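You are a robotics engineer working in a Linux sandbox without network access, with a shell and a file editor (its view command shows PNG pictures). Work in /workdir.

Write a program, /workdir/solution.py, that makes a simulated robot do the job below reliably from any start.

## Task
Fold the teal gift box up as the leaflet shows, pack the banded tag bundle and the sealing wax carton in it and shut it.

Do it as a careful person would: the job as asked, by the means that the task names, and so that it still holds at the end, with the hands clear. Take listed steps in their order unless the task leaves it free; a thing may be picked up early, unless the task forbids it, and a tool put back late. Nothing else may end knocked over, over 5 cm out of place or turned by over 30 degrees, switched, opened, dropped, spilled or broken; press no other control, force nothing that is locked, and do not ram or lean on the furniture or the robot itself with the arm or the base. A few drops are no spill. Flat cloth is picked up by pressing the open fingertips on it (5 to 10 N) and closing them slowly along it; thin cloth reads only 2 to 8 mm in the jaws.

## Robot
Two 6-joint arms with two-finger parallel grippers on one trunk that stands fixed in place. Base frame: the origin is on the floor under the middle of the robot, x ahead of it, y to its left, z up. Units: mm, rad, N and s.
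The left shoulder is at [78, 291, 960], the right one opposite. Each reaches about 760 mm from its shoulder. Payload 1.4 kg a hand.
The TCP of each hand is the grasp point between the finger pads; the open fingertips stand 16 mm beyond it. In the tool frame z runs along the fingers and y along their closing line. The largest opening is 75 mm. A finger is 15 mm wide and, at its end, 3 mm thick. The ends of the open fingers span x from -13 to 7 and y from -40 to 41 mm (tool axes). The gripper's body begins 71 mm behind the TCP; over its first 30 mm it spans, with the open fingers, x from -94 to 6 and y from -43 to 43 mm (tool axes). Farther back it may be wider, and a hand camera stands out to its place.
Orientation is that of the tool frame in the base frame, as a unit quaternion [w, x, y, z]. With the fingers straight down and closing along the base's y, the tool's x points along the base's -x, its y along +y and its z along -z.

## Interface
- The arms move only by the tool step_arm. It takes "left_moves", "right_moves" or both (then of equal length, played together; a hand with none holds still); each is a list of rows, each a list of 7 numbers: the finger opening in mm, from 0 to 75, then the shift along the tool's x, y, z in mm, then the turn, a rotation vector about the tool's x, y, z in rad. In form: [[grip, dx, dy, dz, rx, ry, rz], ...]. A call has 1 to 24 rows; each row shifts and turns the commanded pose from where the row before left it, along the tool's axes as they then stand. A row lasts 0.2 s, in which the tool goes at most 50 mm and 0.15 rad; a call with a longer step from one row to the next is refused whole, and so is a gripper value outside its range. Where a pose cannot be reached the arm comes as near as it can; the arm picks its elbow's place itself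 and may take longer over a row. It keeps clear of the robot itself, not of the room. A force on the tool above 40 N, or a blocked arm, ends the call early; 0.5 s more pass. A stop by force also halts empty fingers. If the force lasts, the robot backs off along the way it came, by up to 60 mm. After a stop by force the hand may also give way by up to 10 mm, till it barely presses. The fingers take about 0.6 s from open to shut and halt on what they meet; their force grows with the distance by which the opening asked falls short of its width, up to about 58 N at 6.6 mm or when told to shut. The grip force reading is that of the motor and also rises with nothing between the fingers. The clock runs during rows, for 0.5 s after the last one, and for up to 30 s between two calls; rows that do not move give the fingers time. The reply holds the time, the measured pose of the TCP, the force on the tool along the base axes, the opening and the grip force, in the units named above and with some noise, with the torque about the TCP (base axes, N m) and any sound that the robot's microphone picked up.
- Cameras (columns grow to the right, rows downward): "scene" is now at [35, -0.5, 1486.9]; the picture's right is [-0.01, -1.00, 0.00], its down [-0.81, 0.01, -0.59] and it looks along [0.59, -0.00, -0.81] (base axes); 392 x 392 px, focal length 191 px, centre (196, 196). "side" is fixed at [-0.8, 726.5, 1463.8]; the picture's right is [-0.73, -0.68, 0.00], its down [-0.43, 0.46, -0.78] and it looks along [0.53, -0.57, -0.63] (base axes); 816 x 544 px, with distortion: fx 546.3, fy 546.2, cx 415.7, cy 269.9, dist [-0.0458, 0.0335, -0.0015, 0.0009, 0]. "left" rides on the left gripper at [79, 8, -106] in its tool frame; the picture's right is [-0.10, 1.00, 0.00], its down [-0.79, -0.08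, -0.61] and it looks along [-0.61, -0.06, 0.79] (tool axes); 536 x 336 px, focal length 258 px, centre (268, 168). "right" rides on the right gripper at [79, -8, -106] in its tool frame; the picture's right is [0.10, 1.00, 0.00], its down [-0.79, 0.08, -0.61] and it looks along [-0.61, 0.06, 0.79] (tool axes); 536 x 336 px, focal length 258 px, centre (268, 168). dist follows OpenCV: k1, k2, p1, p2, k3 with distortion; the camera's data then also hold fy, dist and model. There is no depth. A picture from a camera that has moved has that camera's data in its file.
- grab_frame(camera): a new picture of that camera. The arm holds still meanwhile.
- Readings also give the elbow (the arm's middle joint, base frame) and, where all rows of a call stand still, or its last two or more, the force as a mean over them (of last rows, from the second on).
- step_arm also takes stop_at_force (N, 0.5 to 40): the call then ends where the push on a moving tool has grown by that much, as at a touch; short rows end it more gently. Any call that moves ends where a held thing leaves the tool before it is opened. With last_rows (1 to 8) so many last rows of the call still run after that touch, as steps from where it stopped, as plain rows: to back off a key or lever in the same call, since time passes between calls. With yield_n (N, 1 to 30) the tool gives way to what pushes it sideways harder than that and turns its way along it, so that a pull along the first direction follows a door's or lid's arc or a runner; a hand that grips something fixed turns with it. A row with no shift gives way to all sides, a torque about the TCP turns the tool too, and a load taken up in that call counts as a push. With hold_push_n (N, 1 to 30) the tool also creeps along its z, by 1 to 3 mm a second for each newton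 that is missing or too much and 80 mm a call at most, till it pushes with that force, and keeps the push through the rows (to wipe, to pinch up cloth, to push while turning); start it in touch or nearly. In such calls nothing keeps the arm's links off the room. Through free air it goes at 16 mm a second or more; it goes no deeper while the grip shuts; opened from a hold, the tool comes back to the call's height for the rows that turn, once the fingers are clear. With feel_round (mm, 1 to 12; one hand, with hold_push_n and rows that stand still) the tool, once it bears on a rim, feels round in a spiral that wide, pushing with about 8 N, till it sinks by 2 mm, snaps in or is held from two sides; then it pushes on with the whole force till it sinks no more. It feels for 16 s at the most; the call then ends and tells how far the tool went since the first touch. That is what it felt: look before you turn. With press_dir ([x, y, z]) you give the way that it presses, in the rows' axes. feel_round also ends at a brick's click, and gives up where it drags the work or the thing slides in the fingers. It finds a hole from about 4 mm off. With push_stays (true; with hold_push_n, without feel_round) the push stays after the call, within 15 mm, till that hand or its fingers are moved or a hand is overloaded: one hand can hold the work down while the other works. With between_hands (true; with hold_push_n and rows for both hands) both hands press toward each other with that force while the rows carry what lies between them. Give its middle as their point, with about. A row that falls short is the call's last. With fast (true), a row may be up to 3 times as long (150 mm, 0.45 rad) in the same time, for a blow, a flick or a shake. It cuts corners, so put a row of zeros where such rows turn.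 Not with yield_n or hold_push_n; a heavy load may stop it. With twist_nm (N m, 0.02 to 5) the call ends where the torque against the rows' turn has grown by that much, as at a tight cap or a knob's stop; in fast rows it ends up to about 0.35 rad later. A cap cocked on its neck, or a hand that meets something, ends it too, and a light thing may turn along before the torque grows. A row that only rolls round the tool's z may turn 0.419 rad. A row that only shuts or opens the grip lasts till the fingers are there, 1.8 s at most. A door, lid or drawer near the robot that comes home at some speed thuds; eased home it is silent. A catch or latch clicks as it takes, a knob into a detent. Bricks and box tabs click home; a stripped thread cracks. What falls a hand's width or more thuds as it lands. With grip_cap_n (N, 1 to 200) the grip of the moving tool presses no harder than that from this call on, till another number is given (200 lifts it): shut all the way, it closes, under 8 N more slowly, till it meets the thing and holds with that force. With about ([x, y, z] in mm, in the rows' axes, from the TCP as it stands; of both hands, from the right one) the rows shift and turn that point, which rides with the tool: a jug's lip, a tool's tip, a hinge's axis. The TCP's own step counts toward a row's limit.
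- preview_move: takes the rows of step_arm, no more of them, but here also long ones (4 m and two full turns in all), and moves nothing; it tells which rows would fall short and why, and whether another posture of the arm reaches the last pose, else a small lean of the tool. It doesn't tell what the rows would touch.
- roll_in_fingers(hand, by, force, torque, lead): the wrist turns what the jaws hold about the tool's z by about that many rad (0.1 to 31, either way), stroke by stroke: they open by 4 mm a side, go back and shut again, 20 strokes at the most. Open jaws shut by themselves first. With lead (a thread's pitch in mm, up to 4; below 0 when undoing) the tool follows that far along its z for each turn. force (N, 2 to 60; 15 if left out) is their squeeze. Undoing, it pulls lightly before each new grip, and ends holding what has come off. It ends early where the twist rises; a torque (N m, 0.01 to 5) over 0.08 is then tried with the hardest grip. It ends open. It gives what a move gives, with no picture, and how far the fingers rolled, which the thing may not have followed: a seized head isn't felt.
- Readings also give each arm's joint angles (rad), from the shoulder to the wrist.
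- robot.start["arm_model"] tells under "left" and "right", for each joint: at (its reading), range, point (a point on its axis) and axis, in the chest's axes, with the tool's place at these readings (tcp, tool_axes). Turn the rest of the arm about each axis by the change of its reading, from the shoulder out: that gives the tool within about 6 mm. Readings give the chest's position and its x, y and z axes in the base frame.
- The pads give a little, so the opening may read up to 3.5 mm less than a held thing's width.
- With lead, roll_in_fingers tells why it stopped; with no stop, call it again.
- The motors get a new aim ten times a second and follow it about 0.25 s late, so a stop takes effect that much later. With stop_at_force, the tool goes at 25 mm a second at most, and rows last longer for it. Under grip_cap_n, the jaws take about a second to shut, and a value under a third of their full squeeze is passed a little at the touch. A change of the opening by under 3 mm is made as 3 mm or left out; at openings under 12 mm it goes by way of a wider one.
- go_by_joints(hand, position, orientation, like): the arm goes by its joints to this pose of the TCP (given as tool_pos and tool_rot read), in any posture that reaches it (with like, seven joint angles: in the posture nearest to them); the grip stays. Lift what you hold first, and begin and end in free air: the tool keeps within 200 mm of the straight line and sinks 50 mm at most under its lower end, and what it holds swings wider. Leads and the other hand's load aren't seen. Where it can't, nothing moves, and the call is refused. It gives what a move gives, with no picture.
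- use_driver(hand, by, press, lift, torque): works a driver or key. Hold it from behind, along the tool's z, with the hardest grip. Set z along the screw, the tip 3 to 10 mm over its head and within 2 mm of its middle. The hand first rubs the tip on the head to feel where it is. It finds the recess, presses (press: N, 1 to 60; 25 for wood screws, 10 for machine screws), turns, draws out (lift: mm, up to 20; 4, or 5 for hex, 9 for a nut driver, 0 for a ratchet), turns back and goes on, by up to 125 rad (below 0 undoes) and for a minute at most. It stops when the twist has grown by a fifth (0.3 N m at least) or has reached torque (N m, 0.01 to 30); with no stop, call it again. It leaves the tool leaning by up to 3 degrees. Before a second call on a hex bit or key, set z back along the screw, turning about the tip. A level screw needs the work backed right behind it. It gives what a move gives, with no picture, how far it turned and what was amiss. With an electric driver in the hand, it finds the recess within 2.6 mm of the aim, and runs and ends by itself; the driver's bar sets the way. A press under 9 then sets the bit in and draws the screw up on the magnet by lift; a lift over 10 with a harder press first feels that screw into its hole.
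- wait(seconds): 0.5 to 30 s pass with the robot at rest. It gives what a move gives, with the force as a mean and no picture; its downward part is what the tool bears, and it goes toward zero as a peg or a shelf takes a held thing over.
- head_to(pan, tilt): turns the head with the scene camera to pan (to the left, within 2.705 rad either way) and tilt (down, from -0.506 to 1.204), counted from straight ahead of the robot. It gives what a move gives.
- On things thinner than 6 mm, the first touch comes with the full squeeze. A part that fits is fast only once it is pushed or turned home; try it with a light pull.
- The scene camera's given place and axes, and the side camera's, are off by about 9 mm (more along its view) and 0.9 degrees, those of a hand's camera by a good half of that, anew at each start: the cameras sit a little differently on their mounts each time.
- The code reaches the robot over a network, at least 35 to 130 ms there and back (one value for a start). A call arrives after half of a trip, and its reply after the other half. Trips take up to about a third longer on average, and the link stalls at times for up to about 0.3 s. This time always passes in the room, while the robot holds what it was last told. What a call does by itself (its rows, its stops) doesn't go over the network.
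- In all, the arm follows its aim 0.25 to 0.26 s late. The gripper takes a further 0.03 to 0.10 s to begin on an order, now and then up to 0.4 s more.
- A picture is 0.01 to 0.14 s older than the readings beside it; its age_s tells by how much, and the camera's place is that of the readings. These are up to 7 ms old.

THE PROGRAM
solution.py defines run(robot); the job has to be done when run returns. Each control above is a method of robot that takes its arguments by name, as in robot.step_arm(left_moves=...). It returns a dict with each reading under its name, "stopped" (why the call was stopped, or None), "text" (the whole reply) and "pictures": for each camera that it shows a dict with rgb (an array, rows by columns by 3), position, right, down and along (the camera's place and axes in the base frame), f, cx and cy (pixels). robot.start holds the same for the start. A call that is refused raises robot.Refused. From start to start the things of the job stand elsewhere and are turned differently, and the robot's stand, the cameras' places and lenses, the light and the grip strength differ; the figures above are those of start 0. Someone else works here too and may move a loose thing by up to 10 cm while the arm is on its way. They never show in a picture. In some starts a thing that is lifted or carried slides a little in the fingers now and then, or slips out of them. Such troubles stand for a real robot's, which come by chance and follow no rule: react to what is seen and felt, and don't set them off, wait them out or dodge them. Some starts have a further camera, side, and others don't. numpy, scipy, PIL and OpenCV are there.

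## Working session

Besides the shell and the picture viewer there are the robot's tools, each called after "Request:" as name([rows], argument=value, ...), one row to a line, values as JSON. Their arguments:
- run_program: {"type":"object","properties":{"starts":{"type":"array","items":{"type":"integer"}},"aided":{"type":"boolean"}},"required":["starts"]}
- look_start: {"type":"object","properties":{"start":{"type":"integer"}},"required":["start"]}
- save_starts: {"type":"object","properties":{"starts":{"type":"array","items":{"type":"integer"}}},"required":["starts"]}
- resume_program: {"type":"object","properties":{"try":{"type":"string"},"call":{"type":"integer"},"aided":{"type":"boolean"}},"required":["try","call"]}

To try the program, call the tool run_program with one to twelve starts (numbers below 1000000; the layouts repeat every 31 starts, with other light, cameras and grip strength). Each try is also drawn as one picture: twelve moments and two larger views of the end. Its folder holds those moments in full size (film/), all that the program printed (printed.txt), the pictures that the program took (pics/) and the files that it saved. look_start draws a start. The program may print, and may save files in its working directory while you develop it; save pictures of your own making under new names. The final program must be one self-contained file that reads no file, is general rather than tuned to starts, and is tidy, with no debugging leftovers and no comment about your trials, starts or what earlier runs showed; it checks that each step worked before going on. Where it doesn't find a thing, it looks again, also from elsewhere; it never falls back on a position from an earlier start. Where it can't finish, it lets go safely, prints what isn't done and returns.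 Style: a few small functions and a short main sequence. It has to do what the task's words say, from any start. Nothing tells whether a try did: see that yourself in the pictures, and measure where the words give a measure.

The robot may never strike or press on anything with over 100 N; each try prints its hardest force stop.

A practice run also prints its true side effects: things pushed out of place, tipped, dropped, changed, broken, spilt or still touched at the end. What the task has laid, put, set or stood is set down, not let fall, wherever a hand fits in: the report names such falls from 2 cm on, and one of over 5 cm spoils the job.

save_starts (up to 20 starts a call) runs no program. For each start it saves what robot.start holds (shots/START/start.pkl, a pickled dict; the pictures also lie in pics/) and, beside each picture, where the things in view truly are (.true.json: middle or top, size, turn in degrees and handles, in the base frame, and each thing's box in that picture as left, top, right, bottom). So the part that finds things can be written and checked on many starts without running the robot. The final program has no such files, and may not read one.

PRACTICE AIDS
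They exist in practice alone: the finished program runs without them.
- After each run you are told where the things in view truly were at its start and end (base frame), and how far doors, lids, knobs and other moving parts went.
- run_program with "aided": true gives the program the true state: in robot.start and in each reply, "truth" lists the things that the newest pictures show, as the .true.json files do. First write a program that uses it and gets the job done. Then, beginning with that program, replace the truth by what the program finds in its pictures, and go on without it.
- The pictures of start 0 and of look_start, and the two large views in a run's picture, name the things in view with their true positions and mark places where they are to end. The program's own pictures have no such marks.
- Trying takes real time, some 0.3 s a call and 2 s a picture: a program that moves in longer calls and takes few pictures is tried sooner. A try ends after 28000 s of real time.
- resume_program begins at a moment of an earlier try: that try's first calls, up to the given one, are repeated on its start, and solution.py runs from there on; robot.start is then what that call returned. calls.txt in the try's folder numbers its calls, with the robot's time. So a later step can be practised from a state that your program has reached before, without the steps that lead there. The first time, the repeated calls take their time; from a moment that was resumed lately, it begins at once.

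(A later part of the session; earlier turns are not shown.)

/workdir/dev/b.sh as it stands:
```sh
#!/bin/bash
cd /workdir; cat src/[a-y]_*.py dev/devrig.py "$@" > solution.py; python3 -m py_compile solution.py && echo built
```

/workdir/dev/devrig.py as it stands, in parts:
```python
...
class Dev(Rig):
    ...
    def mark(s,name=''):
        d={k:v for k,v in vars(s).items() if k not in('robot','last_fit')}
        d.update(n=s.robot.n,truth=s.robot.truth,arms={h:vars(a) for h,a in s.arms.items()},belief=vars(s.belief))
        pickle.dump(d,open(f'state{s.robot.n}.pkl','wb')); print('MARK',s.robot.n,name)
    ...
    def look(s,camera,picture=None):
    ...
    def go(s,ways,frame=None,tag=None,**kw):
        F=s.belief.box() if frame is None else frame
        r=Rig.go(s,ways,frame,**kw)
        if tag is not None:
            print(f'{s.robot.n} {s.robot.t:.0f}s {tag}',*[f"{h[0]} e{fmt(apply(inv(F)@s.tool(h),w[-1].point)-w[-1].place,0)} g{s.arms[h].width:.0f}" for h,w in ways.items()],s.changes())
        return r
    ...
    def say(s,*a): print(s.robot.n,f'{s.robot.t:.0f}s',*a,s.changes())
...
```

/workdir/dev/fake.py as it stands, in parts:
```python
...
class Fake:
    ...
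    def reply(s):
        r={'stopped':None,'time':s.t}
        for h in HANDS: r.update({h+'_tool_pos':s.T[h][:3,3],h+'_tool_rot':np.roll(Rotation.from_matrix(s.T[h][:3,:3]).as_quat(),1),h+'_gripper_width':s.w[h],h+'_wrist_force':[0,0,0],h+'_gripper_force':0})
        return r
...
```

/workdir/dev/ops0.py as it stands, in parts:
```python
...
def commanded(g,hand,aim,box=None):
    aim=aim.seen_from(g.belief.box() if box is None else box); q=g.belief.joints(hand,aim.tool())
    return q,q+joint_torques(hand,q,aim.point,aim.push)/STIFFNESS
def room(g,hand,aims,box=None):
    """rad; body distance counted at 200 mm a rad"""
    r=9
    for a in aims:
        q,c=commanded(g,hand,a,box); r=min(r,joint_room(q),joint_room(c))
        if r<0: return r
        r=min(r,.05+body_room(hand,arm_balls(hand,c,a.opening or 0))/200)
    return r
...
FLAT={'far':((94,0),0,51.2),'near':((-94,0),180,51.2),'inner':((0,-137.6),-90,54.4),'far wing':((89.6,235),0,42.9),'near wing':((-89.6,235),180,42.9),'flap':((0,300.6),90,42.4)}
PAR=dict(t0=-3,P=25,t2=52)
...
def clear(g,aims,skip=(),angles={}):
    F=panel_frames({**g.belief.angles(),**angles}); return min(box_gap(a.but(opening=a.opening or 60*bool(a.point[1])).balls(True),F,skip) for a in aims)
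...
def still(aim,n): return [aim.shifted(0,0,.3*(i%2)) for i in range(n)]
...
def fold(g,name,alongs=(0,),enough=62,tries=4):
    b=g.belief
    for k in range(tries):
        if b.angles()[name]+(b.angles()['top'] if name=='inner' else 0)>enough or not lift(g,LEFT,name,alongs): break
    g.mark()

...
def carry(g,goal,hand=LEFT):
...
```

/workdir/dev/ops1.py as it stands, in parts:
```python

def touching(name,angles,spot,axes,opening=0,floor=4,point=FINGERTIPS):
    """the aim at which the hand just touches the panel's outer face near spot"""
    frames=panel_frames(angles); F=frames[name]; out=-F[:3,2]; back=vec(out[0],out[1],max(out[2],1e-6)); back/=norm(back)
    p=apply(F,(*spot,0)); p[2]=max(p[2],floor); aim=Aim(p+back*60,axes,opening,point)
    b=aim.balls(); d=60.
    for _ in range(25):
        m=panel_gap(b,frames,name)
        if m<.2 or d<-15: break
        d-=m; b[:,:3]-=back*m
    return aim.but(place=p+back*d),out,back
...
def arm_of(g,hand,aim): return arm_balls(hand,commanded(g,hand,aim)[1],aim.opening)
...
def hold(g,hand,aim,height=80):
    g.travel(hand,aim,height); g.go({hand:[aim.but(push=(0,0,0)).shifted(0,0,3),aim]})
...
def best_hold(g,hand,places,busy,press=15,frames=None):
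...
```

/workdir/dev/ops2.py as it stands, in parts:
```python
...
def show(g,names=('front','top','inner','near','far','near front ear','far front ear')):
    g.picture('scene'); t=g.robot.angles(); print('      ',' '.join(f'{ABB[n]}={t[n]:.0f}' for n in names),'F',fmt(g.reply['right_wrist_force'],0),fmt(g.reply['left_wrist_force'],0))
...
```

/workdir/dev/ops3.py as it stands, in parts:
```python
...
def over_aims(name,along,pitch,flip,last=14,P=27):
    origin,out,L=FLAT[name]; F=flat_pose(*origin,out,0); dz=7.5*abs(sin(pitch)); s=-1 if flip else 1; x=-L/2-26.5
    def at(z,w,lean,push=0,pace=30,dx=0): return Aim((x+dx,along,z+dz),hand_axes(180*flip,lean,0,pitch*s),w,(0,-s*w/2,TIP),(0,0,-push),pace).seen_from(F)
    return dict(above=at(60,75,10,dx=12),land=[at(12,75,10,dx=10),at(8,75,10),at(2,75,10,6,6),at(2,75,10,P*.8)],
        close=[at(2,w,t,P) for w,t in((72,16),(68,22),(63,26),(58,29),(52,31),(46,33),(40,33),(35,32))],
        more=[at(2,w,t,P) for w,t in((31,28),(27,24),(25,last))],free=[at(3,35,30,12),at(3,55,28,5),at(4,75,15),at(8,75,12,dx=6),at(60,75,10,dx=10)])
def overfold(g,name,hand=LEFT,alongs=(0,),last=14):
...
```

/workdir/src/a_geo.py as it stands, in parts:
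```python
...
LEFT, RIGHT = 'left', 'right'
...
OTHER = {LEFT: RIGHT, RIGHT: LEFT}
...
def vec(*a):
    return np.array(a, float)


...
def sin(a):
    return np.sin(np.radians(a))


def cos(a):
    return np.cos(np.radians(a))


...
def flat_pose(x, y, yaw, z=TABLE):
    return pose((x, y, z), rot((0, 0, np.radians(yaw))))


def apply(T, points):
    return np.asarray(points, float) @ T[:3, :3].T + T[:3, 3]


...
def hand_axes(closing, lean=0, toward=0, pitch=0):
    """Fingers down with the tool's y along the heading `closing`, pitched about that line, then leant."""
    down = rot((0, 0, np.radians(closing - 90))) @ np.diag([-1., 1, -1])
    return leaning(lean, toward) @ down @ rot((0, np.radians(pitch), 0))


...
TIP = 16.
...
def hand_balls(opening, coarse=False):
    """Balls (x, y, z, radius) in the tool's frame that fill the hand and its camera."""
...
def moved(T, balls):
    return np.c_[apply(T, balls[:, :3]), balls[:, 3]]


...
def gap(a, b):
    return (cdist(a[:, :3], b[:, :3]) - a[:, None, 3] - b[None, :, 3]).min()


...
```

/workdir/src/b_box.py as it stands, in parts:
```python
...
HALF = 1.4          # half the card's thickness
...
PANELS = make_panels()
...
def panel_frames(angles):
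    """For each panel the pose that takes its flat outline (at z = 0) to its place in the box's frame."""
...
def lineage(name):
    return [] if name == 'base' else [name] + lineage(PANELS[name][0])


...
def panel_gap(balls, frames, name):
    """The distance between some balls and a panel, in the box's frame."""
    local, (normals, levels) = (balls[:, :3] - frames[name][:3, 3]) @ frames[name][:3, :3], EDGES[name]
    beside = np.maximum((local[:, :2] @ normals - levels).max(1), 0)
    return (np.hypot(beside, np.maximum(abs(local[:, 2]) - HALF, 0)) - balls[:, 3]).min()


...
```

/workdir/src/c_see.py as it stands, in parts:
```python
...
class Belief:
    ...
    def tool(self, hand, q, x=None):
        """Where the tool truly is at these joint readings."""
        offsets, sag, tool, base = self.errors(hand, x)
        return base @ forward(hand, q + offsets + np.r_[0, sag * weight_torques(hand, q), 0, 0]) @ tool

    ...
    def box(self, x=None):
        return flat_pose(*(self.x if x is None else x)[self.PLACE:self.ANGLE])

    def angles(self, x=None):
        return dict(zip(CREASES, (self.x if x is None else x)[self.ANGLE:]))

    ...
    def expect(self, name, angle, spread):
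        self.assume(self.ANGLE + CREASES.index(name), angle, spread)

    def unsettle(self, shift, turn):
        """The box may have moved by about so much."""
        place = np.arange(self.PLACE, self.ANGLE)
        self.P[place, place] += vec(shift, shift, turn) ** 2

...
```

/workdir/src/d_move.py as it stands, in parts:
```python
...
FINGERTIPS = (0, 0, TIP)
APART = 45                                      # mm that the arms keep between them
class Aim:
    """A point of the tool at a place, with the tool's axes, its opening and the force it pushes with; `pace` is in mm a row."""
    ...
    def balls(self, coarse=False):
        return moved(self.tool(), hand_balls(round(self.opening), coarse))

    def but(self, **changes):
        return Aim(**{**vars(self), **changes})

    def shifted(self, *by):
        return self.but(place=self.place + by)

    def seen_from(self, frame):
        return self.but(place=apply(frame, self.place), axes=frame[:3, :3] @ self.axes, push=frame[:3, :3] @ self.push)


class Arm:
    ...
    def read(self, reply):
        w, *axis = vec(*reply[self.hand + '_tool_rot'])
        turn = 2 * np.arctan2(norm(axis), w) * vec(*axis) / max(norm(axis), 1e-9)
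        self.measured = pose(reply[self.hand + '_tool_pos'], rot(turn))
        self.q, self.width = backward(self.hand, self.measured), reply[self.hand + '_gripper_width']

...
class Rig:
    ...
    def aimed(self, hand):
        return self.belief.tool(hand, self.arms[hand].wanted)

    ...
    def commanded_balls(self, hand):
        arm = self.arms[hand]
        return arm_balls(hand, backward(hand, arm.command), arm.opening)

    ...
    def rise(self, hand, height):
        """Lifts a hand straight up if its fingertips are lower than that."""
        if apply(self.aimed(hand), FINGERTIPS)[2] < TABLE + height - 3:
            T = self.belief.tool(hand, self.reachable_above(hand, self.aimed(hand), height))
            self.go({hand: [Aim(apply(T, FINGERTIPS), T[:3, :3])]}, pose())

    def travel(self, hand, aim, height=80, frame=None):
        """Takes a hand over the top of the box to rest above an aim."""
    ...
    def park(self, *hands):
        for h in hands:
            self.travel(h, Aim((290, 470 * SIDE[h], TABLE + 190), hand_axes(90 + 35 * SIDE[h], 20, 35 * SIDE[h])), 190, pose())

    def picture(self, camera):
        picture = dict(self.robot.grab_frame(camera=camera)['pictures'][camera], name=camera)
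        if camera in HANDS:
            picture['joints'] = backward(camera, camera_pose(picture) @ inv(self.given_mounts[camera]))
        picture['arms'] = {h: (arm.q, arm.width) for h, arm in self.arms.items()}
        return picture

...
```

```bash
cd /workdir
cat >> dev/ops3.py <<'E'

def ear_aims(name,angles,flip,lean,pitch,last,W=62,r=40,h=24):
    side=PANELS[name][0]; s=1 if side=='far' else -1; t=1 if 'back' in name else -1
    axes=hand_axes(180*flip,lean,0,pitch); k=np.sign(axes[0,1])*s      # +k*y is the outer finger
    spot=(s*(94+h),t*(83.3+r)); rest=angles[name]; way=[]
    for i,a in enumerate([rest]+[a for a in(25,50,70,90,110) if a>rest+5]):
        aim,out,back=touching(name,{**angles,name:a},spot,axes,W,point=(0,-k*W/2,TIP))
        if i==0: way.append(aim.but(place=aim.place+back*12))
        way.append(aim.but(push=-out*1.3*max(0,min(a-rest,.47*a))/r,pace=15))
    squeeze=[]
    for a in [a for a in(122,135,148) if a<last-4]+[last]:
        F=panel_frames({**angles,name:a}); aim=touching(name,{**angles,name:a},spot,axes,W,point=(0,-k*W/2,TIP))[0]
        for w in range(W,3,-1):
            b=aim.but(opening=w,point=(0,-k*w/2,TIP)); B=moved(b.tool(),hand_balls(w)[k*hand_balls(w)[:,1]>0])
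            if panel_gap(B,F,side)<0: break
        squeeze.append(b.but(pace=15))
    return way,squeeze
def ear(g,hand,name,last,holds):
    b=g.belief; other=OTHER[hand]; c=[]; ang=b.angles()
    for flip,lean,pitch in product((0,1),(0,-10,10,20,30),(0,-15,15,-30,30)):
        axes=hand_axes(180*flip,lean,0,pitch); p=apply(panel_frames(ang)[name],(*np.mean(PANELS[name][3],0),0))
        if room(g,hand,[Aim(p,axes)])<.05: continue
        way,sq=ear_aims(name,ang,flip,lean,pitch,last); r=room(g,hand,[way[0],way[0].shifted(0,0,55),way[-1],sq[-1]])
        c.append((min(r,.15)-abs(lean)*.003-abs(pitch)*.002-sq[-1].opening*.002,flip,lean,pitch,round(r,2),[a.opening for a in sq]))
    plan=max(c)[1:4]; print(name,max(c)[1:]); way,sq=ear_aims(name,ang,*plan,last)
    h=best_hold(g,other,holds,np.vstack([arm_of(g,hand,a) for a in(way[0].shifted(0,0,55),way[-1],sq[-1])]),13)
    g.rise(other,80); g.travel(hand,way[0]); hold(g,other,h); b.unsettle(2,1); g.look(hand); way,sq=ear_aims(name,b.angles(),*plan,last)
    g.go({hand:way},tag='push',grip_cap_n=14); g.go({hand:sq+still(sq[-1],12)},tag='squeeze'); g.picture(hand); g.say()
    g.go({hand:[a.but(push=(0,0,0),pace=30) for a in sq[::-1]+way[:0:-1][:2]]+[way[-2].but(push=(0,0,0)).shifted(0,0,55)]},grip_cap_n=200)
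    b.expect(name,.57*last,8); b.unsettle(2,1); g.look(hand); g.say()
E
cat > dev/x1.py <<'E'
STATE='/workdir/runs/037_start12/state318.pkl'
def main(g):
    fold(g,'near wing',enough=55); overfold(g,'near wing',last=18); g.mark()
    for n in('far back ear','near back ear'): ear(g,LEFT,n,160,[(0,-40),(0,-20),(30,-40),(-30,-40)]); g.mark()
E
dev/b.sh dev/ops0.py dev/ops1.py dev/ops2.py dev/ops3.py dev/x1.py;  python3 dev/fake.py 12 2>&1 | grep -v ' l e'| tail -30
```

```text
built
324 11s near wing (0, -20, 1, 34, 52) w67 g0/0 F0 a0 
329 24s near wing (0, -20, 1, 46, 52) w68 g0/0 F0 a0 | over g0/0 F0 a0 
MARK 329 
near wing (np.float64(0.18), 0, 0, 1)
335 30s 0 
337 34s 0 
338 36s 
MARK 338 
far back ear (1, 10, 0, np.float64(0.27), [43, 4, 4, 4])
hold (-30, -40) (-60, 45, -50) r0.16 c8 G72
345 52s 
346 55s 
MARK 346 
near back ear (1, -10, 0, np.float64(0.27), [43, 4, 4, 4])
hold (0, -20) (-60, 45, 0) r0.31 c-5 G66
   GAP 13
353 68s 
354 70s 
MARK 354 
real 3
```

```bash
cd /workdir; python3 - <<'E'
s=open('dev/ops1.py').read()
s=s.replace("def touching(name,angles,spot,axes,opening=0,floor=4,point=FINGERTIPS):","def touching(name,angles,spot,axes,opening=0,floor=4,point=FINGERTIPS):")
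s=s.replace("b=aim.balls(); d=60.","b=aim.balls()[hand_balls(round(opening))[:,1]*point[1]>=0]; d=60.")
open('dev/ops1.py','w').write(s)
s=open('dev/ops3.py').read()
s=s.replace("g.rise(other,80); g.travel(hand,way[0]); hold","g.rise(other,80)\n    if gap(g.commanded_balls(other),arm_of(g,hand,way[0].shifted(0,0,60)))<APART+10: g.park(other)\n    g.travel(hand,way[0]); hold")
s=s.replace("for a in(way[0].shifted(0,0,55),way[-1],sq[-1])]),13)","for a in(way[0].shifted(0,0,55),way[0],way[-1],sq[-1])]),13)")
open('dev/ops3.py','w').write(s)
E
dev/b.sh dev/ops0.py dev/ops1.py dev/ops2.py dev/ops3.py dev/x1.py;  python3 dev/fake.py 12 2>&1 | tail -16
```

```text
built
far back ear (1, 0, 0, np.float64(0.26), [40, 35, 27, 19])
hold (0, -20) (60, 30, 0) r0.29 c24 G98
343 48s push l e[5 -8 2] g62 
344 51s squeeze l e[0 -2 0] g19 
345 51s 
346 54s 
MARK 346 
near back ear (0, 0, 0, np.float64(0.36), [44, 39, 32, 22])
hold (0, -20) (60, 45, 50) r0.25 c3 G45
352 69s push l e[-1 -6 -2] g62 
   GAP 41
353 73s squeeze l e[-1 -2 -1] g22 
354 73s 
355 75s 
MARK 355 
real 4
```

```bash
cd /workdir; sed -i 's/\[(0,-40),(0,-20),(30,-40),(-30,-40)\]/[(0,-40),(0,-20),(30,-40),(45,-25),(45,0),(-30,-30)]/' dev/x1.py; dev/b.sh dev/ops0.py dev/ops1.py dev/ops2.py dev/ops3.py dev/x1.py;  python3 dev/fake.py 12 2>&1 | tail -8
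```

```text
built
hold (0, -20) (60, 45, 50) r0.25 c3 G45
352 69s push l e[-1 -6 -2] g62 
   GAP 41
353 73s squeeze l e[-1 -2 -1] g22 
354 73s 
355 75s 
MARK 355 
real 4
```

Request:
resume_program(try="037_start12", call=318, aided=true)

```text
start 12: the program ran to its end; ended at 708 s after 51 calls; force stops 0; side effects: gift box roll is still touched; picture: runs/038_start12/film.png
truly, at the start (base frame, mm): teal gift box middle [427.0, 179.0, 751.0], turned 8.0 degrees; banded tag bundle middle [447.0, -126.0, 764.0], turned 102.0 degrees; teal gift box inside top [426.0, 181.0, 753.0], turned 8.0 degrees; sealing wax carton middle [348.0, -142.0, 764.0], turned 95.0 degrees; teal gift box left side middle [308.0, 161.0, 751.0], turned to 0.0 degrees (shut 90.0, open 0.0); teal gift box left front ear middle [325.0, 50.0, 751.0], turned to -0.0 degrees (shut 90.0, open 0.0); teal gift box left back ear middle [292.0, 272.0, 751.0], turned to 0.0 degrees (shut 90.0, open 0.0); teal gift box front wall middle [443.0, 68.0, 751.0], turned to -0.0 degrees (shut 90.0, open 0.0); teal gift box back wall middle [410.0, 290.0, 751.0], turned to 0.0 degrees (shut 90.0, open 0.0); teal gift box wall top middle [447.0, 39.0, 751.0], turned to -0.0 degrees (shut 90.0, open 0.0); teal gift box inner wall middle [452.0, 11.0, 751.0], turned to 0.0 degrees (shut 90.0, open 0.0); teal gift box left lid wing middle [286.0, 383.0, 751.0], turned to 0.0 degrees (shut 90.0, open 0.0); teal gift box right side middle [545.0, 196.0, 751.0], turned to 0.0 degrees (shut 90.0, open 0.0); teal gift box lid middle [395.0, 396.0, 751.0], turned to 0.0 degrees (shut 90.0, open 0.0); teal gift box right front ear middle [561.0, 85.0, 751.0], turned to -0.0 degrees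 (shut 90.0, open 0.0); teal gift box right back ear middle [529.0, 307.0, 751.0], turned to 0.0 degrees (shut 90.0, open 0.0)
truly, at the end (base frame, mm): teal gift box middle [404.0, 171.0, 752.0], turned 10.0 degrees; banded tag bundle middle [447.0, -126.0, 764.0], turned 102.0 degrees; teal gift box inside top [403.0, 173.0, 753.0], turned 10.0 degrees; sealing wax carton middle [348.0, -142.0, 764.0], turned 95.0 degrees; teal gift box inner wall middle [418.0, 93.0, 778.0], turned to 91.6 degrees (shut 90.0, open 0.0); teal gift box front wall middle [419.0, 86.0, 777.0], turned to 89.5 degrees (shut 90.0, open 0.0); teal gift box wall top middle [419.0, 89.0, 803.0], turned to 87.6 degrees (shut 90.0, open 0.0); teal gift box left back ear middle [324.0, 242.0, 777.0], turned to 89.8 degrees (shut 90.0, open 0.0); teal gift box left front ear middle [355.0, 78.0, 777.0], turned to 89.6 degrees (shut 90.0, open 0.0); teal gift box right front ear middle [483.0, 101.0, 777.0], turned to 89.6 degrees (shut 90.0, open 0.0); teal gift box left side middle [311.0, 154.0, 777.0], turned to 89.2 degrees (shut 90.0, open 0.0); teal gift box right side middle [497.0, 188.0, 777.0], turned to 89.3 degrees (shut 90.0, open 0.0); teal gift box right back ear middle [453.0, 266.0, 777.0], turned to 87.6 degrees (shut 90.0, open 0.0); teal gift box back wall middle [384.0, 282.0, 752.0], turned to -0.0 degrees (shut 90.0, open 0.0); teal gift box left lid wing middle [257.0, 371.0, 753.0], turned to 5.0 degrees (shut 90.0, open 0.0); teal gift box lid middle [365.0, 387.0, 751.0], turned to 0.0 degrees (shut 90.0, open 0.0)
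truly, parts that move: teal gift box left side turns from 90 (shut) to 0 (open) degrees: 0 at the start, 0 to 89.3 on the way, 89.2 at the end; teal gift box left front ear turns from 90 (shut) to 0 (open) degrees: -0 at the start, -0 to 89.6 on the way, 89.6 at the end; teal gift box left back ear turns from 90 (shut) to 0 (open) degrees: 0 at the start, 0 to 160.7 on the way, 89.8 at the end; teal gift box front wall turns from 90 (shut) to 0 (open) degrees: -0 at the start, -0 to 89.6 on the way, 89.5 at the end; teal gift box back wall turns from 90 (shut) to 0 (open) degrees: 0 at the start, -0.1 to 0.1 on the way, -0 at the end; teal gift box wall top turns from 90 (shut) to 0 (open) degrees: -0 at the start, -0 to 87.6 on the way, 87.6 at the end; teal gift box inner wall turns from 90 (shut) to 0 (open) degrees: 0 at the start, 0 to 93 on the way, 91.6 at the end; teal gift box left lid wing turns from 90 (shut) to 0 (open) degrees: 0 at the start, 0 to 5 on the way, 5 at the end
327 616s near wing (0, -20, 1, 34, 52) w67 g60/11 F25 a0 | tilt g24/0 F7 a3 nw=3
332 632s near wing (0, -20, 1, 46, 52) w67 g60/11 F25 a4 | tilt g0/0 F2 a4 box[409 177 10]
337 648s near wing (0, -20, 1, 46, 52) w67 g62/10 F25 a4 | tilt g0/21 F3 a5 nw=5 box[406 175 10]
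no plan near wing
MARK 337 
near wing (np.float64(0.18), 0, 0, 1)
342 654s land l e[-5 -4 -3] g74 
343 656s close l e[-3 -6 -4] g34 
344 656s 0.1 
345 660s more l e[-5 -5 -3] g26 
346 660s 0.0 
348 663s 
MARK 348 
far back ear (1, 0, 0, np.float64(0.22), [40, 35, 27, 19])
hold (0, -20) (60, 30, 0) r0.32 c24 G97
354 677s push l e[2 -3 1] g62 fbe=113
355 680s squeeze l e[-1 1 -1] g18 fbe=159
356 680s 
358 683s fbe=88
MARK 358 
near back ear (0, 0, 0, np.float64(0.31), [44, 39, 32, 22])
hold (0, -20) (0, 45, 50) r0.10 c-1 G66
365 701s push l e[0 -3 -1] g62 nbe=117 top=86 inner=93 box[404 171 10]
366 705s squeeze l e[1 -1 -1] g21 nbe=161
367 705s 
369 708s nbe=90 ffe=90
MARK 369 
real 533
```

```bash
cd /workdir
cat >> dev/ops3.py <<'E'

def lift_aims(name,angle,along,pitch,flip,t1):
    origin,out,L=FLAT[name]; F=flat_pose(*origin,out,0); e=L*cos(angle)+HALF*sin(angle); dz=7.5*abs(sin(pitch))
    s=-1 if flip else 1; P=PAR['P']; t0=PAR['t0'] if angle<8 else -2
    a=min((67 if angle<8 else 69)-e,30)
    def at(z,lean,opening,push=0,pace=40,order=None,x=-a):
        return Aim((x-3,along,z+dz),hand_axes(180*flip,lean,0,pitch*s),opening if order is None else order,(0,-s*(opening/2+3),TIP),(0,0,-push),pace).seen_from(F)
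    w=a+e; w0=min(75,w+8); top=max(25,L*sin(angle)+12)
    return dict(above=at(top,0,w0,x=-a+1),land=[at(10,t0/2,w0,x=-a+1),at(2,t0/2,w0,6,5,x=-a-1)],
        near=[at(2,t0,w,6),at(2,t0,w,P)],shut=[at(2,t0,w,P,order=0)],
        tilt=[at(2.5,t1,w,P,28 if angle<8 else 20,0)],ease=still(at(2.5,t1,w,P,19,0),2 if angle<8 else 8)+[at(2.5,t1,w,10,19,0)],
        free=[at(4,t1,w,0,order=75),at(10,t1,w,0,order=75),at(55,10,75,x=-a-6)],w=w)
def best_lift(g,hand,name,angle,alongs=(0,),need=.05):
    for t1 in (36,32,28):
        c=[]
        for along,pitch,flip in product(alongs,(0,10,-10,20,-20,30,-30),(0,1)):
            A=lift_aims(name,angle,along,pitch,flip,t1); r=room(g,hand,[A['above'],A['near'][-1]]+A['tilt'])
            if r>need and clear(g,A['tilt']+A['near'][-1:],[n for n in PANELS if name in lineage(n) or n in lineage(name)+['base']])>4: c.append((min(r,.12)-abs(pitch)*.005-abs(along)*.0002+.03*(abs(g.arms[hand].q-commanded(g,hand,A['above'])[0]).max()<.5),along,pitch,flip,t1))
        if c: return max(c)[1:]
def lift(g,hand,name,alongs=(0,)):
    b=g.belief; arm=g.arms[hand]; log=[]
    def now(): return b.angles()[name]+(b.angles()['top'] if name=='inner' else 0)
    def note(k):
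        t=g.robot.angles(); log.append(f'{k} g{arm.width:.0f}/{g.reply[hand+"_gripper_force"]:.0f} F{g.reply[hand+"_wrist_force"][2]:.0f} a{t.get(name,0)+(t.get("top",0) if name=="inner" else 0):.0f}')
    plan=best_lift(g,hand,name,now(),alongs)
    if plan is None: print('no plan',name); return False
    A=lift_aims(name,now(),*plan)
    if abs(arm.q-commanded(g,hand,A['above'])[0]).max()>.3:
        g.travel(hand,A['above']); g.go({hand:[A['above']]}); g.look(hand); A=lift_aims(name,now(),*plan)
    g.go({hand:[A['above']]+A['land']+A['near']},grip_cap_n=200)
    g.go({hand:A['shut']},grip_cap_n=16 if now()<8 else 22 if now()<28 else 28); note(f'w{A["w"]:.0f}')
    if arm.width>28: g.go({hand:A['tilt']+A['ease']}); note('tilt')
    g.go({hand:A['free']},grip_cap_n=200) or g.go({hand:A['free'][1:]}); b.expect(name,now()*1.5+15,12)
    b.unsettle(3,1.5); g.look(hand); g.say(name,plan,' | '.join(log))
    return True
PAR['t0']=-7
E
cat > dev/x1.py <<'E'
STATE='/workdir/runs/038_start12/state369.pkl'
def main(g):
    g.rise(RIGHT,90); g.park(RIGHT); carry(g,(430,150,0))
    fold(g,'near wing',enough=45,tries=5); overfold(g,'near wing',last=18); g.mark()
E
dev/b.sh dev/ops0.py dev/ops1.py dev/ops2.py dev/ops3.py dev/x1.py;  python3 dev/fake.py 12 2>&1 | tail -16
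```

```text
built
376 11s carry near [0, 0, 1] g0 [434 149 -0] 
382 20s near wing (0, 0, 1, 36) w67 g0/0 F0 a5 
388 28s near wing (0, 0, 1, 36) w69 g0/0 F0 a5 
MARK 388 
near wing (np.float64(0.18), 0, 0, 1)
392 33s land l e[-41 -28 -41] g75 
393 35s close l e[37 -22 -69] g35 
394 35s 0 
395 38s more l e[1 -26 -53] g25 
396 38s 0 
397 41s 
MARK 397 
real 1
```

Request:
resume_program(try="038_start12", call=369, aided=true)

```text
start 12: the program ran to its end; ended at 804 s after 53 calls; force stops 0; side effects: none; picture: runs/039_start12/film.png
truly, at the start (base frame, mm): teal gift box middle [427.0, 179.0, 751.0], turned 8.0 degrees; banded tag bundle middle [447.0, -126.0, 764.0], turned 102.0 degrees; teal gift box inside top [426.0, 181.0, 753.0], turned 8.0 degrees; sealing wax carton middle [348.0, -142.0, 764.0], turned 95.0 degrees; teal gift box left side middle [308.0, 161.0, 751.0], turned to 0.0 degrees (shut 90.0, open 0.0); teal gift box left front ear middle [325.0, 50.0, 751.0], turned to -0.0 degrees (shut 90.0, open 0.0); teal gift box left back ear middle [292.0, 272.0, 751.0], turned to 0.0 degrees (shut 90.0, open 0.0); teal gift box front wall middle [443.0, 68.0, 751.0], turned to -0.0 degrees (shut 90.0, open 0.0); teal gift box back wall middle [410.0, 290.0, 751.0], turned to 0.0 degrees (shut 90.0, open 0.0); teal gift box wall top middle [447.0, 39.0, 751.0], turned to -0.0 degrees (shut 90.0, open 0.0); teal gift box inner wall middle [452.0, 11.0, 751.0], turned to 0.0 degrees (shut 90.0, open 0.0); teal gift box left lid wing middle [286.0, 383.0, 751.0], turned to 0.0 degrees (shut 90.0, open 0.0); teal gift box right side middle [545.0, 196.0, 751.0], turned to 0.0 degrees (shut 90.0, open 0.0); teal gift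 box lid middle [395.0, 396.0, 751.0], turned to 0.0 degrees (shut 90.0, open 0.0); teal gift box right front ear middle [561.0, 85.0, 751.0], turned to -0.0 degrees (shut 90.0, open 0.0); teal gift box right back ear middle [529.0, 307.0, 751.0], turned to 0.0 degrees (shut 90.0, open 0.0)
truly, at the end (base frame, mm): teal gift box middle [438.0, 128.0, 752.0], turned -6.0 degrees; banded tag bundle middle [447.0, -126.0, 764.0], turned 102.0 degrees; teal gift box inside top [439.0, 130.0, 753.0], turned -6.0 degrees; sealing wax carton middle [348.0, -142.0, 764.0], turned 95.0 degrees; teal gift box left lid wing middle [368.0, 360.0, 770.0], turned to 70.8 degrees (shut 90.0, open 0.0); teal gift box lid middle [463.0, 346.0, 751.0], turned to 0.0 degrees (shut 90.0, open 0.0); teal gift box lid flap middle [473.0, 432.0, 772.0], turned to 74.9 degrees (shut 90.0, open 0.0); teal gift box left back ear middle [383.0, 218.0, 777.0], turned to 89.5 degrees (shut 90.0, open 0.0); teal gift box back wall middle [451.0, 239.0, 752.0], turned to -0.0 degrees (shut 90.0, open 0.0); teal gift box right lid wing middle [550.0, 339.0, 771.0], turned to 96.1 degrees (shut 90.0, open 0.0); teal gift box right back ear middle [513.0, 205.0, 777.0], turned to 87.3 degrees (shut 90.0, open 0.0); teal gift box left side middle [345.0, 138.0, 777.0], turned to 89.6 degrees (shut 90.0, open 0.0); teal gift box right side middle [532.0, 117.0, 777.0], turned to 89.2 degrees (shut 90.0, open 0.0); teal gift box wall top middle [429.0, 45.0, 803.0], turned to 87.6 degrees (shut 90.0, open 0.0); teal gift box front wall middle [429.0, 42.0, 777.0], turned to 89.4 degrees (shut 90.0, open 0.0); small order board middle [398.0, -134.0, 753.0], turned 99.0 degrees
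truly, parts that move: teal gift box left side turns from 90 (shut) to 0 (open) degrees: 0 at the start, 0 to 89.6 on the way, 89.6 at the end; teal gift box left front ear turns from 90 (shut) to 0 (open) degrees: -0 at the start, -0 to 89.6 on the way, 89.6 at the end; teal gift box left back ear turns from 90 (shut) to 0 (open) degrees: 0 at the start, 0 to 160.7 on the way, 89.5 at the end; teal gift box front wall turns from 90 (shut) to 0 (open) degrees: -0 at the start, -0 to 89.6 on the way, 89.4 at the end; teal gift box back wall turns from 90 (shut) to 0 (open) degrees: 0 at the start, -0.1 to 0.1 on the way, -0 at the end; teal gift box wall top turns from 90 (shut) to 0 (open) degrees: -0 at the start, -0 to 87.6 on the way, 87.6 at the end; teal gift box inner wall turns from 90 (shut) to 0 (open) degrees: 0 at the start, 0 to 91.6 on the way, 91.6 at the end; teal gift box left lid wing turns from 90 (shut) to 0 (open) degrees: 0 at the start, 0 to 129.3 on the way, 70.8 at the end
377 722s carry near [0, 0, 1] g2 [431 152 1] box[426 143 0]
386 741s near wing (0, 0, 0, 36) w67 g46/12 F25 a5 | tilt g6/0 F6 a12 nw=12 flap=75 box[429 137 -1]
395 760s near wing (0, 0, 0, 36) w69 g41/20 F24 a15 | tilt g24/15 F9 a62 nw=30 box[434 129 -3]
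403 773s near wing (0, 0, 0, 36) w68 g2/30 F23 a86 nw=43 box[438 128 -6]
411 790s near wing (0, 0, 1, 36) w62 g19/26 F20 a87 nw=48
MARK 411 
near wing (np.float64(0.1602292708188284), 0, 0, 1)
416 796s land l e[-7 -4 -4] g74 
417 798s close l e[-9 -4 -4] g34 nw=113
418 798s 0.0 
419 802s more l e[-11 -3 -4] g25 nw=129
420 802s 3.7 
422 804s nw=71
MARK 422 
real 382
```

```bash
cd /workdir
cat > dev/ops4.py <<'E'

LIDS=('back','lid','flap','near wing','far wing')
def lid_at(g,b,l): return {**g.belief.angles(),'back':b,'lid':l}
def flap_aims(g,pitch,flip):
    s=-1 if flip else 1; flap=g.belief.angles()['flap']
    def at(psi,w,r=12,pace=30):
        F=panel_frames(lid_at(g,.57*psi,.43*psi))['flap']
        return Aim(apply(F,(0,300.6+r+7.5*abs(sin(pitch)),0)),hand_axes(90+180*flip,min(psi,48)+flap-90,90,pitch*s),w,pace=pace)
    return dict(above=at(0,40,60),down=at(0,40,pace=20),shut=at(0,0),up=[at(p,0) for p in(15,30,45,60)]+still(at(60,0),10)+[at(36,0)],off=[at(36,40)]*2+[at(36,40,70)])
def raise_lid(g,hand=LEFT):
    b=g.belief; other=OTHER[hand]; c=[]
    for pitch,flip in product((0,10,-10,20,-20,30,-30),(0,1)):
        A=flap_aims(g,pitch,flip); r=room(g,hand,[A['above'],A['down'],A['up'][3],A['off'][-1]]); c.append((min(r,.15)-abs(pitch)*.003,pitch,flip,round(r,2)))
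    print('flap',max(c)); plan=max(c)[1:3]; A=flap_aims(g,*plan)
    g.travel(hand,A['above']); g.go({hand:[A['above']]}); g.look(hand)
    h=best_hold(g,other,[(0,0),(0,-20),(30,-10),(-30,-10)],arm_of(g,hand,A['up'][3]),13); hold(g,other,h); A=flap_aims(g,*plan)
    g.go({hand:[A['down']]}); g.go({hand:[A['shut']]},grip_cap_n=25,tag='pinch'); g.go({hand:A['up'][:-1]},tag='up'); show(g,LIDS)
    g.go({hand:A['up'][-1:]}); g.go({hand:A['off']},grip_cap_n=200); b.expect('back',19,5); b.expect('lid',14,5); g.look('scene'); show(g,LIDS); g.mark()
def lid_aim(g,b,l,s,tilt,pitch,flip,push=(0,0,0),pace=20):
    axes=hand_axes(90+180*flip,tilt,-90,pitch*(-1 if flip else 1))
    return touching('lid',lid_at(g,b,l),(0,137.6+s),axes,0)[0].but(push=vec(*push),pace=pace)
def shut(g,hand=LEFT):
    b=g.belief; other=OTHER[hand]; ang=b.angles(); c=[]
    def aims(pitch,flip):
        at=lambda *a,**k: lid_aim(g,*a,pitch,flip,**k)
        first=[at(ang['back']-5,ang['lid']-4,135,45),at(35,25,130,45),at(55,35,120,45),at(62,38,115,45)]
        return dict(above=first[0].shifted(0,35,0),first=first+still(first[-1],8),again=[at(45,28,115,45),at(36,18,60,45),at(55,30,55,45),at(75,36,50,40,push=(0,-2.5,-1))],
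          enter=[at(88,36,45,35,push=(0,-4.5,-2),pace=8),at(90,48,45,30,push=(0,-4.5,-3),pace=6),at(90,60,45,25,push=(0,-4,-3.5),pace=6)],
          down=[at(88,74,45,20,push=(0,-2.5,-4.5),pace=6),at(89,90,45,15,push=(0,-3,-9),pace=6)])
    for pitch,flip in product((0,15,-15,30,-30),(0,1)):
        A=aims(pitch,flip); r=room(g,hand,[A['above'],A['first'][0],A['first'][-1],A['again'][1],A['enter'][0],A['down'][-1]]); c.append((min(r,.15)-abs(pitch)*.003,pitch,flip,round(r,2)))
    print('shut',max(c)); A=aims(*max(c)[1:3])
    g.travel(hand,A['above'],190); g.go({hand:[A['above']]},tag='above'); g.picture(hand)
    for k in('first','again'): g.go({hand:A[k]},tag=k); show(g,LIDS)
    g.mark()
    stop=Aim((0,-89,30),hand_axes(90,35,90),0)
    g.go({other:[Aim((0,-60,85),g.belief.box()[:3,:3].T@g.aimed(other)[:3,:3]),stop.shifted(0,-25,50),stop.shifted(0,-25,0)]},tag='out'); show(g,LIDS)
    g.go({other:[stop.but(pace=10)]},tag='stop'); show(g,LIDS)
    for a in A['enter']+A['down']: g.go({hand:[a],other:[stop.but(push=-a.push*(0,.7,0))]},tag='in'); show(g,LIDS)
    g.picture(other); g.picture('side') if 'side' in g.robot.start['pictures'] else 0; g.mark()
    g.go({hand:[a.but(push=(0,0,0)),a.but(push=(0,0,0),pace=30).shifted(0,40,80)],other:[stop.shifted(0,-20,0)]*2},tag='off'); show(g,LIDS); g.picture(other); g.mark()
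E
cat > dev/x1.py <<'E'
STATE='/workdir/runs/039_start12/state422.pkl'
def main(g):
    overfold(g,'near wing',last=16); overfold(g,'flap',last=8); g.mark()
    raise_lid(g); shut(g)
E
python3 - <<'E'
s=open('/workdir/dev/ops3.py').read()
s=s.replace("x=-L/2-26.5","x=-52")
s=s.replace("close=[at(2,w,t,P) for w,t in","close=[at(2,w,t,P,12) for w,t in")
open('/workdir/dev/ops3.py','w').write(s)
E
dev/b.sh dev/ops0.py dev/ops1.py dev/ops2.py dev/ops3.py dev/ops4.py dev/x1.py;  python3 dev/fake.py 12 2>&1 | grep -v 'back=' | tail -32
```

```text
built
429 11s more l e[-12 -39 -60] g25 
430 11s 0 
431 14s 
flap (np.float64(0.15), 0, 0, 0)
435 19s land l e[-21 -13 -56] g75 
436 22s close l e[-28 -40 -71] g35 
437 22s 0 
438 26s more l e[-25 -18 -64] g25 
439 26s 0 
440 29s 
MARK 440 
flap (0.15, 0, 0, np.float64(0.16))
hold (0, 0) (-60, 30, 0) r0.32 c14 G173
447 38s pinch l e[-0 -4 -3] g0 
448 43s up l e[1 -1 1] g0 
MARK 452 
shut (0.06, -30, 0, np.float64(0.36))
454 49s above l e[-1 -0 -2] g0 
456 54s first l e[0 -2 5] g0 
458 58s again l e[-6 -11 3] g0 
MARK 459 
460 60s out r e[-1 -5 -5] g0 
462 61s stop r e[0 -1 -3] g0 
464 62s in l e[-13 -19 2] g0 r e[1 14 7] g0 
466 64s in l e[-16 -18 -2] g0 r e[1 14 7] g0 
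468 65s in l e[-17 -16 -5] g0 r e[1 12 6] g0 
470 66s in l e[-21 -8 -16] g0 r e[1 7 2] g0 
472 67s in l e[-42 -5 -30] g0 r e[1 9 4] g0 
MARK 475 
476 69s off l e[3 0 10] g0 r e[2 -3 4] g0 
MARK 478 
real 1
```

Request:
resume_program(try="039_start12", call=422, aided=true)

```text
start 12: the program ran to its end; ended at 885 s after 61 calls; force stops 0; side effects: none; picture: runs/040_start12/film.png
truly, at the start (base frame, mm): teal gift box middle [427.0, 179.0, 751.0], turned 8.0 degrees; banded tag bundle middle [447.0, -126.0, 764.0], turned 102.0 degrees; teal gift box inside top [426.0, 181.0, 753.0], turned 8.0 degrees; sealing wax carton middle [348.0, -142.0, 764.0], turned 95.0 degrees; teal gift box left side middle [308.0, 161.0, 751.0], turned to 0.0 degrees (shut 90.0, open 0.0); teal gift box left front ear middle [325.0, 50.0, 751.0], turned to -0.0 degrees (shut 90.0, open 0.0); teal gift box left back ear middle [292.0, 272.0, 751.0], turned to 0.0 degrees (shut 90.0, open 0.0); teal gift box front wall middle [443.0, 68.0, 751.0], turned to -0.0 degrees (shut 90.0, open 0.0); teal gift box back wall middle [410.0, 290.0, 751.0], turned to 0.0 degrees (shut 90.0, open 0.0); teal gift box wall top middle [447.0, 39.0, 751.0], turned to -0.0 degrees (shut 90.0, open 0.0); teal gift box inner wall middle [452.0, 11.0, 751.0], turned to 0.0 degrees (shut 90.0, open 0.0); teal gift box left lid wing middle [286.0, 383.0, 751.0], turned to 0.0 degrees (shut 90.0, open 0.0); teal gift box right side middle [545.0, 196.0, 751.0], turned to 0.0 degrees (shut 90.0, open 0.0); teal gift box lid middle [395.0, 396.0, 751.0], turned to 0.0 degrees (shut 90.0, open 0.0); teal gift box right front ear middle [561.0, 85.0, 751.0], turned to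 -0.0 degrees (shut 90.0, open 0.0); teal gift box right back ear middle [529.0, 307.0, 751.0], turned to 0.0 degrees (shut 90.0, open 0.0)
truly, at the end (base frame, mm): teal gift box middle [438.0, 137.0, 751.0], turned -6.0 degrees; banded tag bundle middle [447.0, -126.0, 764.0], turned 102.0 degrees; teal gift box inside top [438.0, 139.0, 753.0], turned -6.0 degrees; sealing wax carton middle [348.0, -142.0, 764.0], turned 95.0 degrees; teal gift box front wall middle [429.0, 51.0, 777.0], turned to 89.5 degrees (shut 90.0, open 0.0); teal gift box wall top middle [429.0, 54.0, 803.0], turned to 87.6 degrees (shut 90.0, open 0.0); teal gift box inner wall middle [430.0, 58.0, 778.0], turned to 91.6 degrees (shut 90.0, open 0.0); teal gift box right front ear middle [494.0, 48.0, 777.0], turned to 89.6 degrees (shut 90.0, open 0.0); teal gift box left back ear middle [381.0, 227.0, 777.0], turned to 89.3 degrees (shut 90.0, open 0.0); teal gift box right back ear middle [512.0, 215.0, 777.0], turned to 87.2 degrees (shut 90.0, open 0.0); small order board middle [398.0, -134.0, 753.0], turned 99.0 degrees; teal gift box back wall middle [449.0, 249.0, 755.0], turned to 8.3 degrees (shut 90.0, open 0.0); teal gift box right side middle [531.0, 128.0, 777.0], turned to 89.2 degrees (shut 90.0, open 0.0); teal gift box left side middle [344.0, 147.0, 777.0], turned to 89.5 degrees (shut 90.0, open 0.0); teal gift box lid middle [459.0, 355.0, 767.0], turned to -2.4 degrees (shut 90.0, open 0.0); teal gift box left lid wing middle [369.0, 365.0, 787.0], turned to 86.1 degrees (shut 90.0, open 0.0)
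truly, parts that move: teal gift box left side turns from 90 (shut) to 0 (open) degrees: 0 at the start, 0 to 89.6 on the way, 89.5 at the end; teal gift box left front ear turns from 90 (shut) to 0 (open) degrees: -0 at the start, -0 to 89.6 on the way, 89.6 at the end; teal gift box left back ear turns from 90 (shut) to 0 (open) degrees: 0 at the start, 0 to 89.8 on the way, 89.3 at the end; teal gift box front wall turns from 90 (shut) to 0 (open) degrees: -0 at the start, -0 to 89.5 on the way, 89.5 at the end; teal gift box back wall turns from 90 (shut) to 0 (open) degrees: 0 at the start, -0.1 to 42.7 on the way, 8.3 at the end; teal gift box wall top turns from 90 (shut) to 0 (open) degrees: -0 at the start, -0 to 87.6 on the way, 87.6 at the end; teal gift box inner wall turns from 90 (shut) to 0 (open) degrees: 0 at the start, 0 to 91.6 on the way, 91.6 at the end; teal gift box left lid wing turns from 90 (shut) to 0 (open) degrees: 0 at the start, 0 to 153.8 on the way, 86.1 at the end
near wing (np.float64(0.15), 0, -10, 1)
427 809s land l e[-8 -5 -5] g74 
428 813s close l e[-7 -5 -5] g34 nw=123
429 813s 0.0 
430 817s more l e[-10 -4 -5] g24 nw=154
431 817s 0.1 
433 819s nw=86
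flap (np.float64(0.15), 0, 0, 0)
438 826s land l e[-1 -1 -4] g74 
439 829s close l e[-1 -3 -4] g34 flap=142
440 829s 0.0 
441 833s more l e[-2 0 -5] g24 flap=172
442 833s 0.1 
444 836s flap=100
MARK 444 
flap (0.12, -10, 0, np.float64(0.48))
hold (0, 0) (-60, 30, 0) r0.32 c14 G99
452 849s pinch l e[-0 1 -2] g2 
453 854s up l e[-0 5 3] g2 back=43 lid=14 flap=93
       back=43 lid=14 flap=93 nw=86 fw=96 F [-3 -4 15] [-2 3 0]
       back=9 lid=-2 flap=100 nw=86 fw=96 F [-3 -4 14] [-1 1 -2]
MARK 458 
shut (0.105, -15, 0, np.float64(0.32))
460 862s above l e[2 -1 15] g0 back=3 lid=-4 flap=103
462 868s first l e[-1 -2 -1] g0 back=7
       back=7 lid=-3 flap=104 nw=86 fw=96 F [-3 -3 14] [-0 -0 -1]
464 871s again l e[-3 -10 -1] g0 
       back=7 lid=-3 flap=104 nw=86 fw=96 F [-2 -4 14] [4 2 -1]
MARK 465 
466 874s out r e[1 -3 1] g0 lid=-2 box[434 118 -7]
       back=8 lid=-2 flap=104 nw=86 fw=96 F [1 0 2] [4 2 -1]
468 875s stop r e[2 -3 0] g0 box[435 126 -6]
       back=8 lid=-2 flap=104 nw=86 fw=96 F [-6 -3 1] [4 2 -1]
470 876s in l e[-9 -18 -1] g0 r e[3 8 6] g0 box[437 137 -6]
       back=8 lid=-2 flap=104 nw=86 fw=96 F [-0 -0 0] [5 2 -1]
472 878s in l e[-12 -17 -5] g0 r e[3 8 6] g0 
       back=8 lid=-2 flap=104 nw=86 fw=96 F [-0 -1 0] [1 -0 -2]
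474 879s in l e[-12 -15 -7] g0 r e[3 8 6] g0 
       back=8 lid=-2 flap=104 nw=86 fw=96 F [-3 -2 0] [1 0 -3]
476 881s in l e[-12 -7 -10] g0 r e[3 8 5] g0 
       back=8 lid=-2 flap=104 nw=86 fw=96 F [-1 -1 0] [2 1 2]
478 883s in l e[-24 -6 -21] g0 r e[2 8 5] g0 
       back=8 lid=-2 flap=104 nw=86 fw=96 F [-2 -1 0] [-1 1 3]
MARK 480 
481 884s off l e[-1 -0 -1] g0 r e[-0 -3 -5] g0 
       back=8 lid=-2 flap=104 nw=86 fw=96 F [3 1 -2] [-1 -2 -2]
MARK 483 
real 399
```

```bash
cd /workdir
python3 - <<'E'
s=open('/workdir/dev/ops1.py').read()
s=s.replace("floor=4,point=FINGERTIPS):","floor=4,point=FINGERTIPS,drop=0):").replace("p[2]=max(p[2],floor)","p[2]=max(p[2]-drop,floor)")
open('/workdir/dev/ops1.py','w').write(s)
s=open('/workdir/dev/ops4.py').read()
s=s.replace("(0,137.6+s),axes,0)[0]","(0,137.6+s),axes,0,5,drop=np.clip((65-b-l)*.6,0,22))[0]")
s=s.replace("first=[at(ang['back']-5,ang['lid']-4,135,45),at(35,25,130,45),","first=[at(8,-2,150,45),at(14,2,145,45),at(24,8,140,45),at(38,18,130,45),")
s=s.replace("above=first[0].shifted(0,35,0),first=first+","above=first[0].shifted(0,22,0),first=first+")
s=s.replace("again=[at(45,28,115,45),at(36,18,60,45),at(55,30,55,45),","again=[at(55,30,100,45),at(50,24,65,45),at(60,30,55,45),")
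s=s.replace("g.travel(hand,A['above'],190)","g.travel(hand,A['above'],100)")
open('/workdir/dev/ops4.py','w').write(s)
E
cat > dev/x1.py <<'E'
STATE='/workdir/runs/040_start12/state458.pkl'
def main(g):
    g.belief.expect('back',9,1); g.belief.expect('lid',-2,1); shut(g)
E
dev/b.sh dev/ops0.py dev/ops1.py dev/ops2.py dev/ops3.py dev/ops4.py dev/x1.py;  python3 dev/fake.py 12 2>&1 | grep -v 'back=' | head -5
```

```text
built
shut (0.06, -30, 0, np.float64(0.37))
463 10s first l e[-2 -2 3] g0 
465 12s again l e[-9 -11 1] g0 
MARK 466 
467 15s out r e[-2 -5 -7] g0 
```

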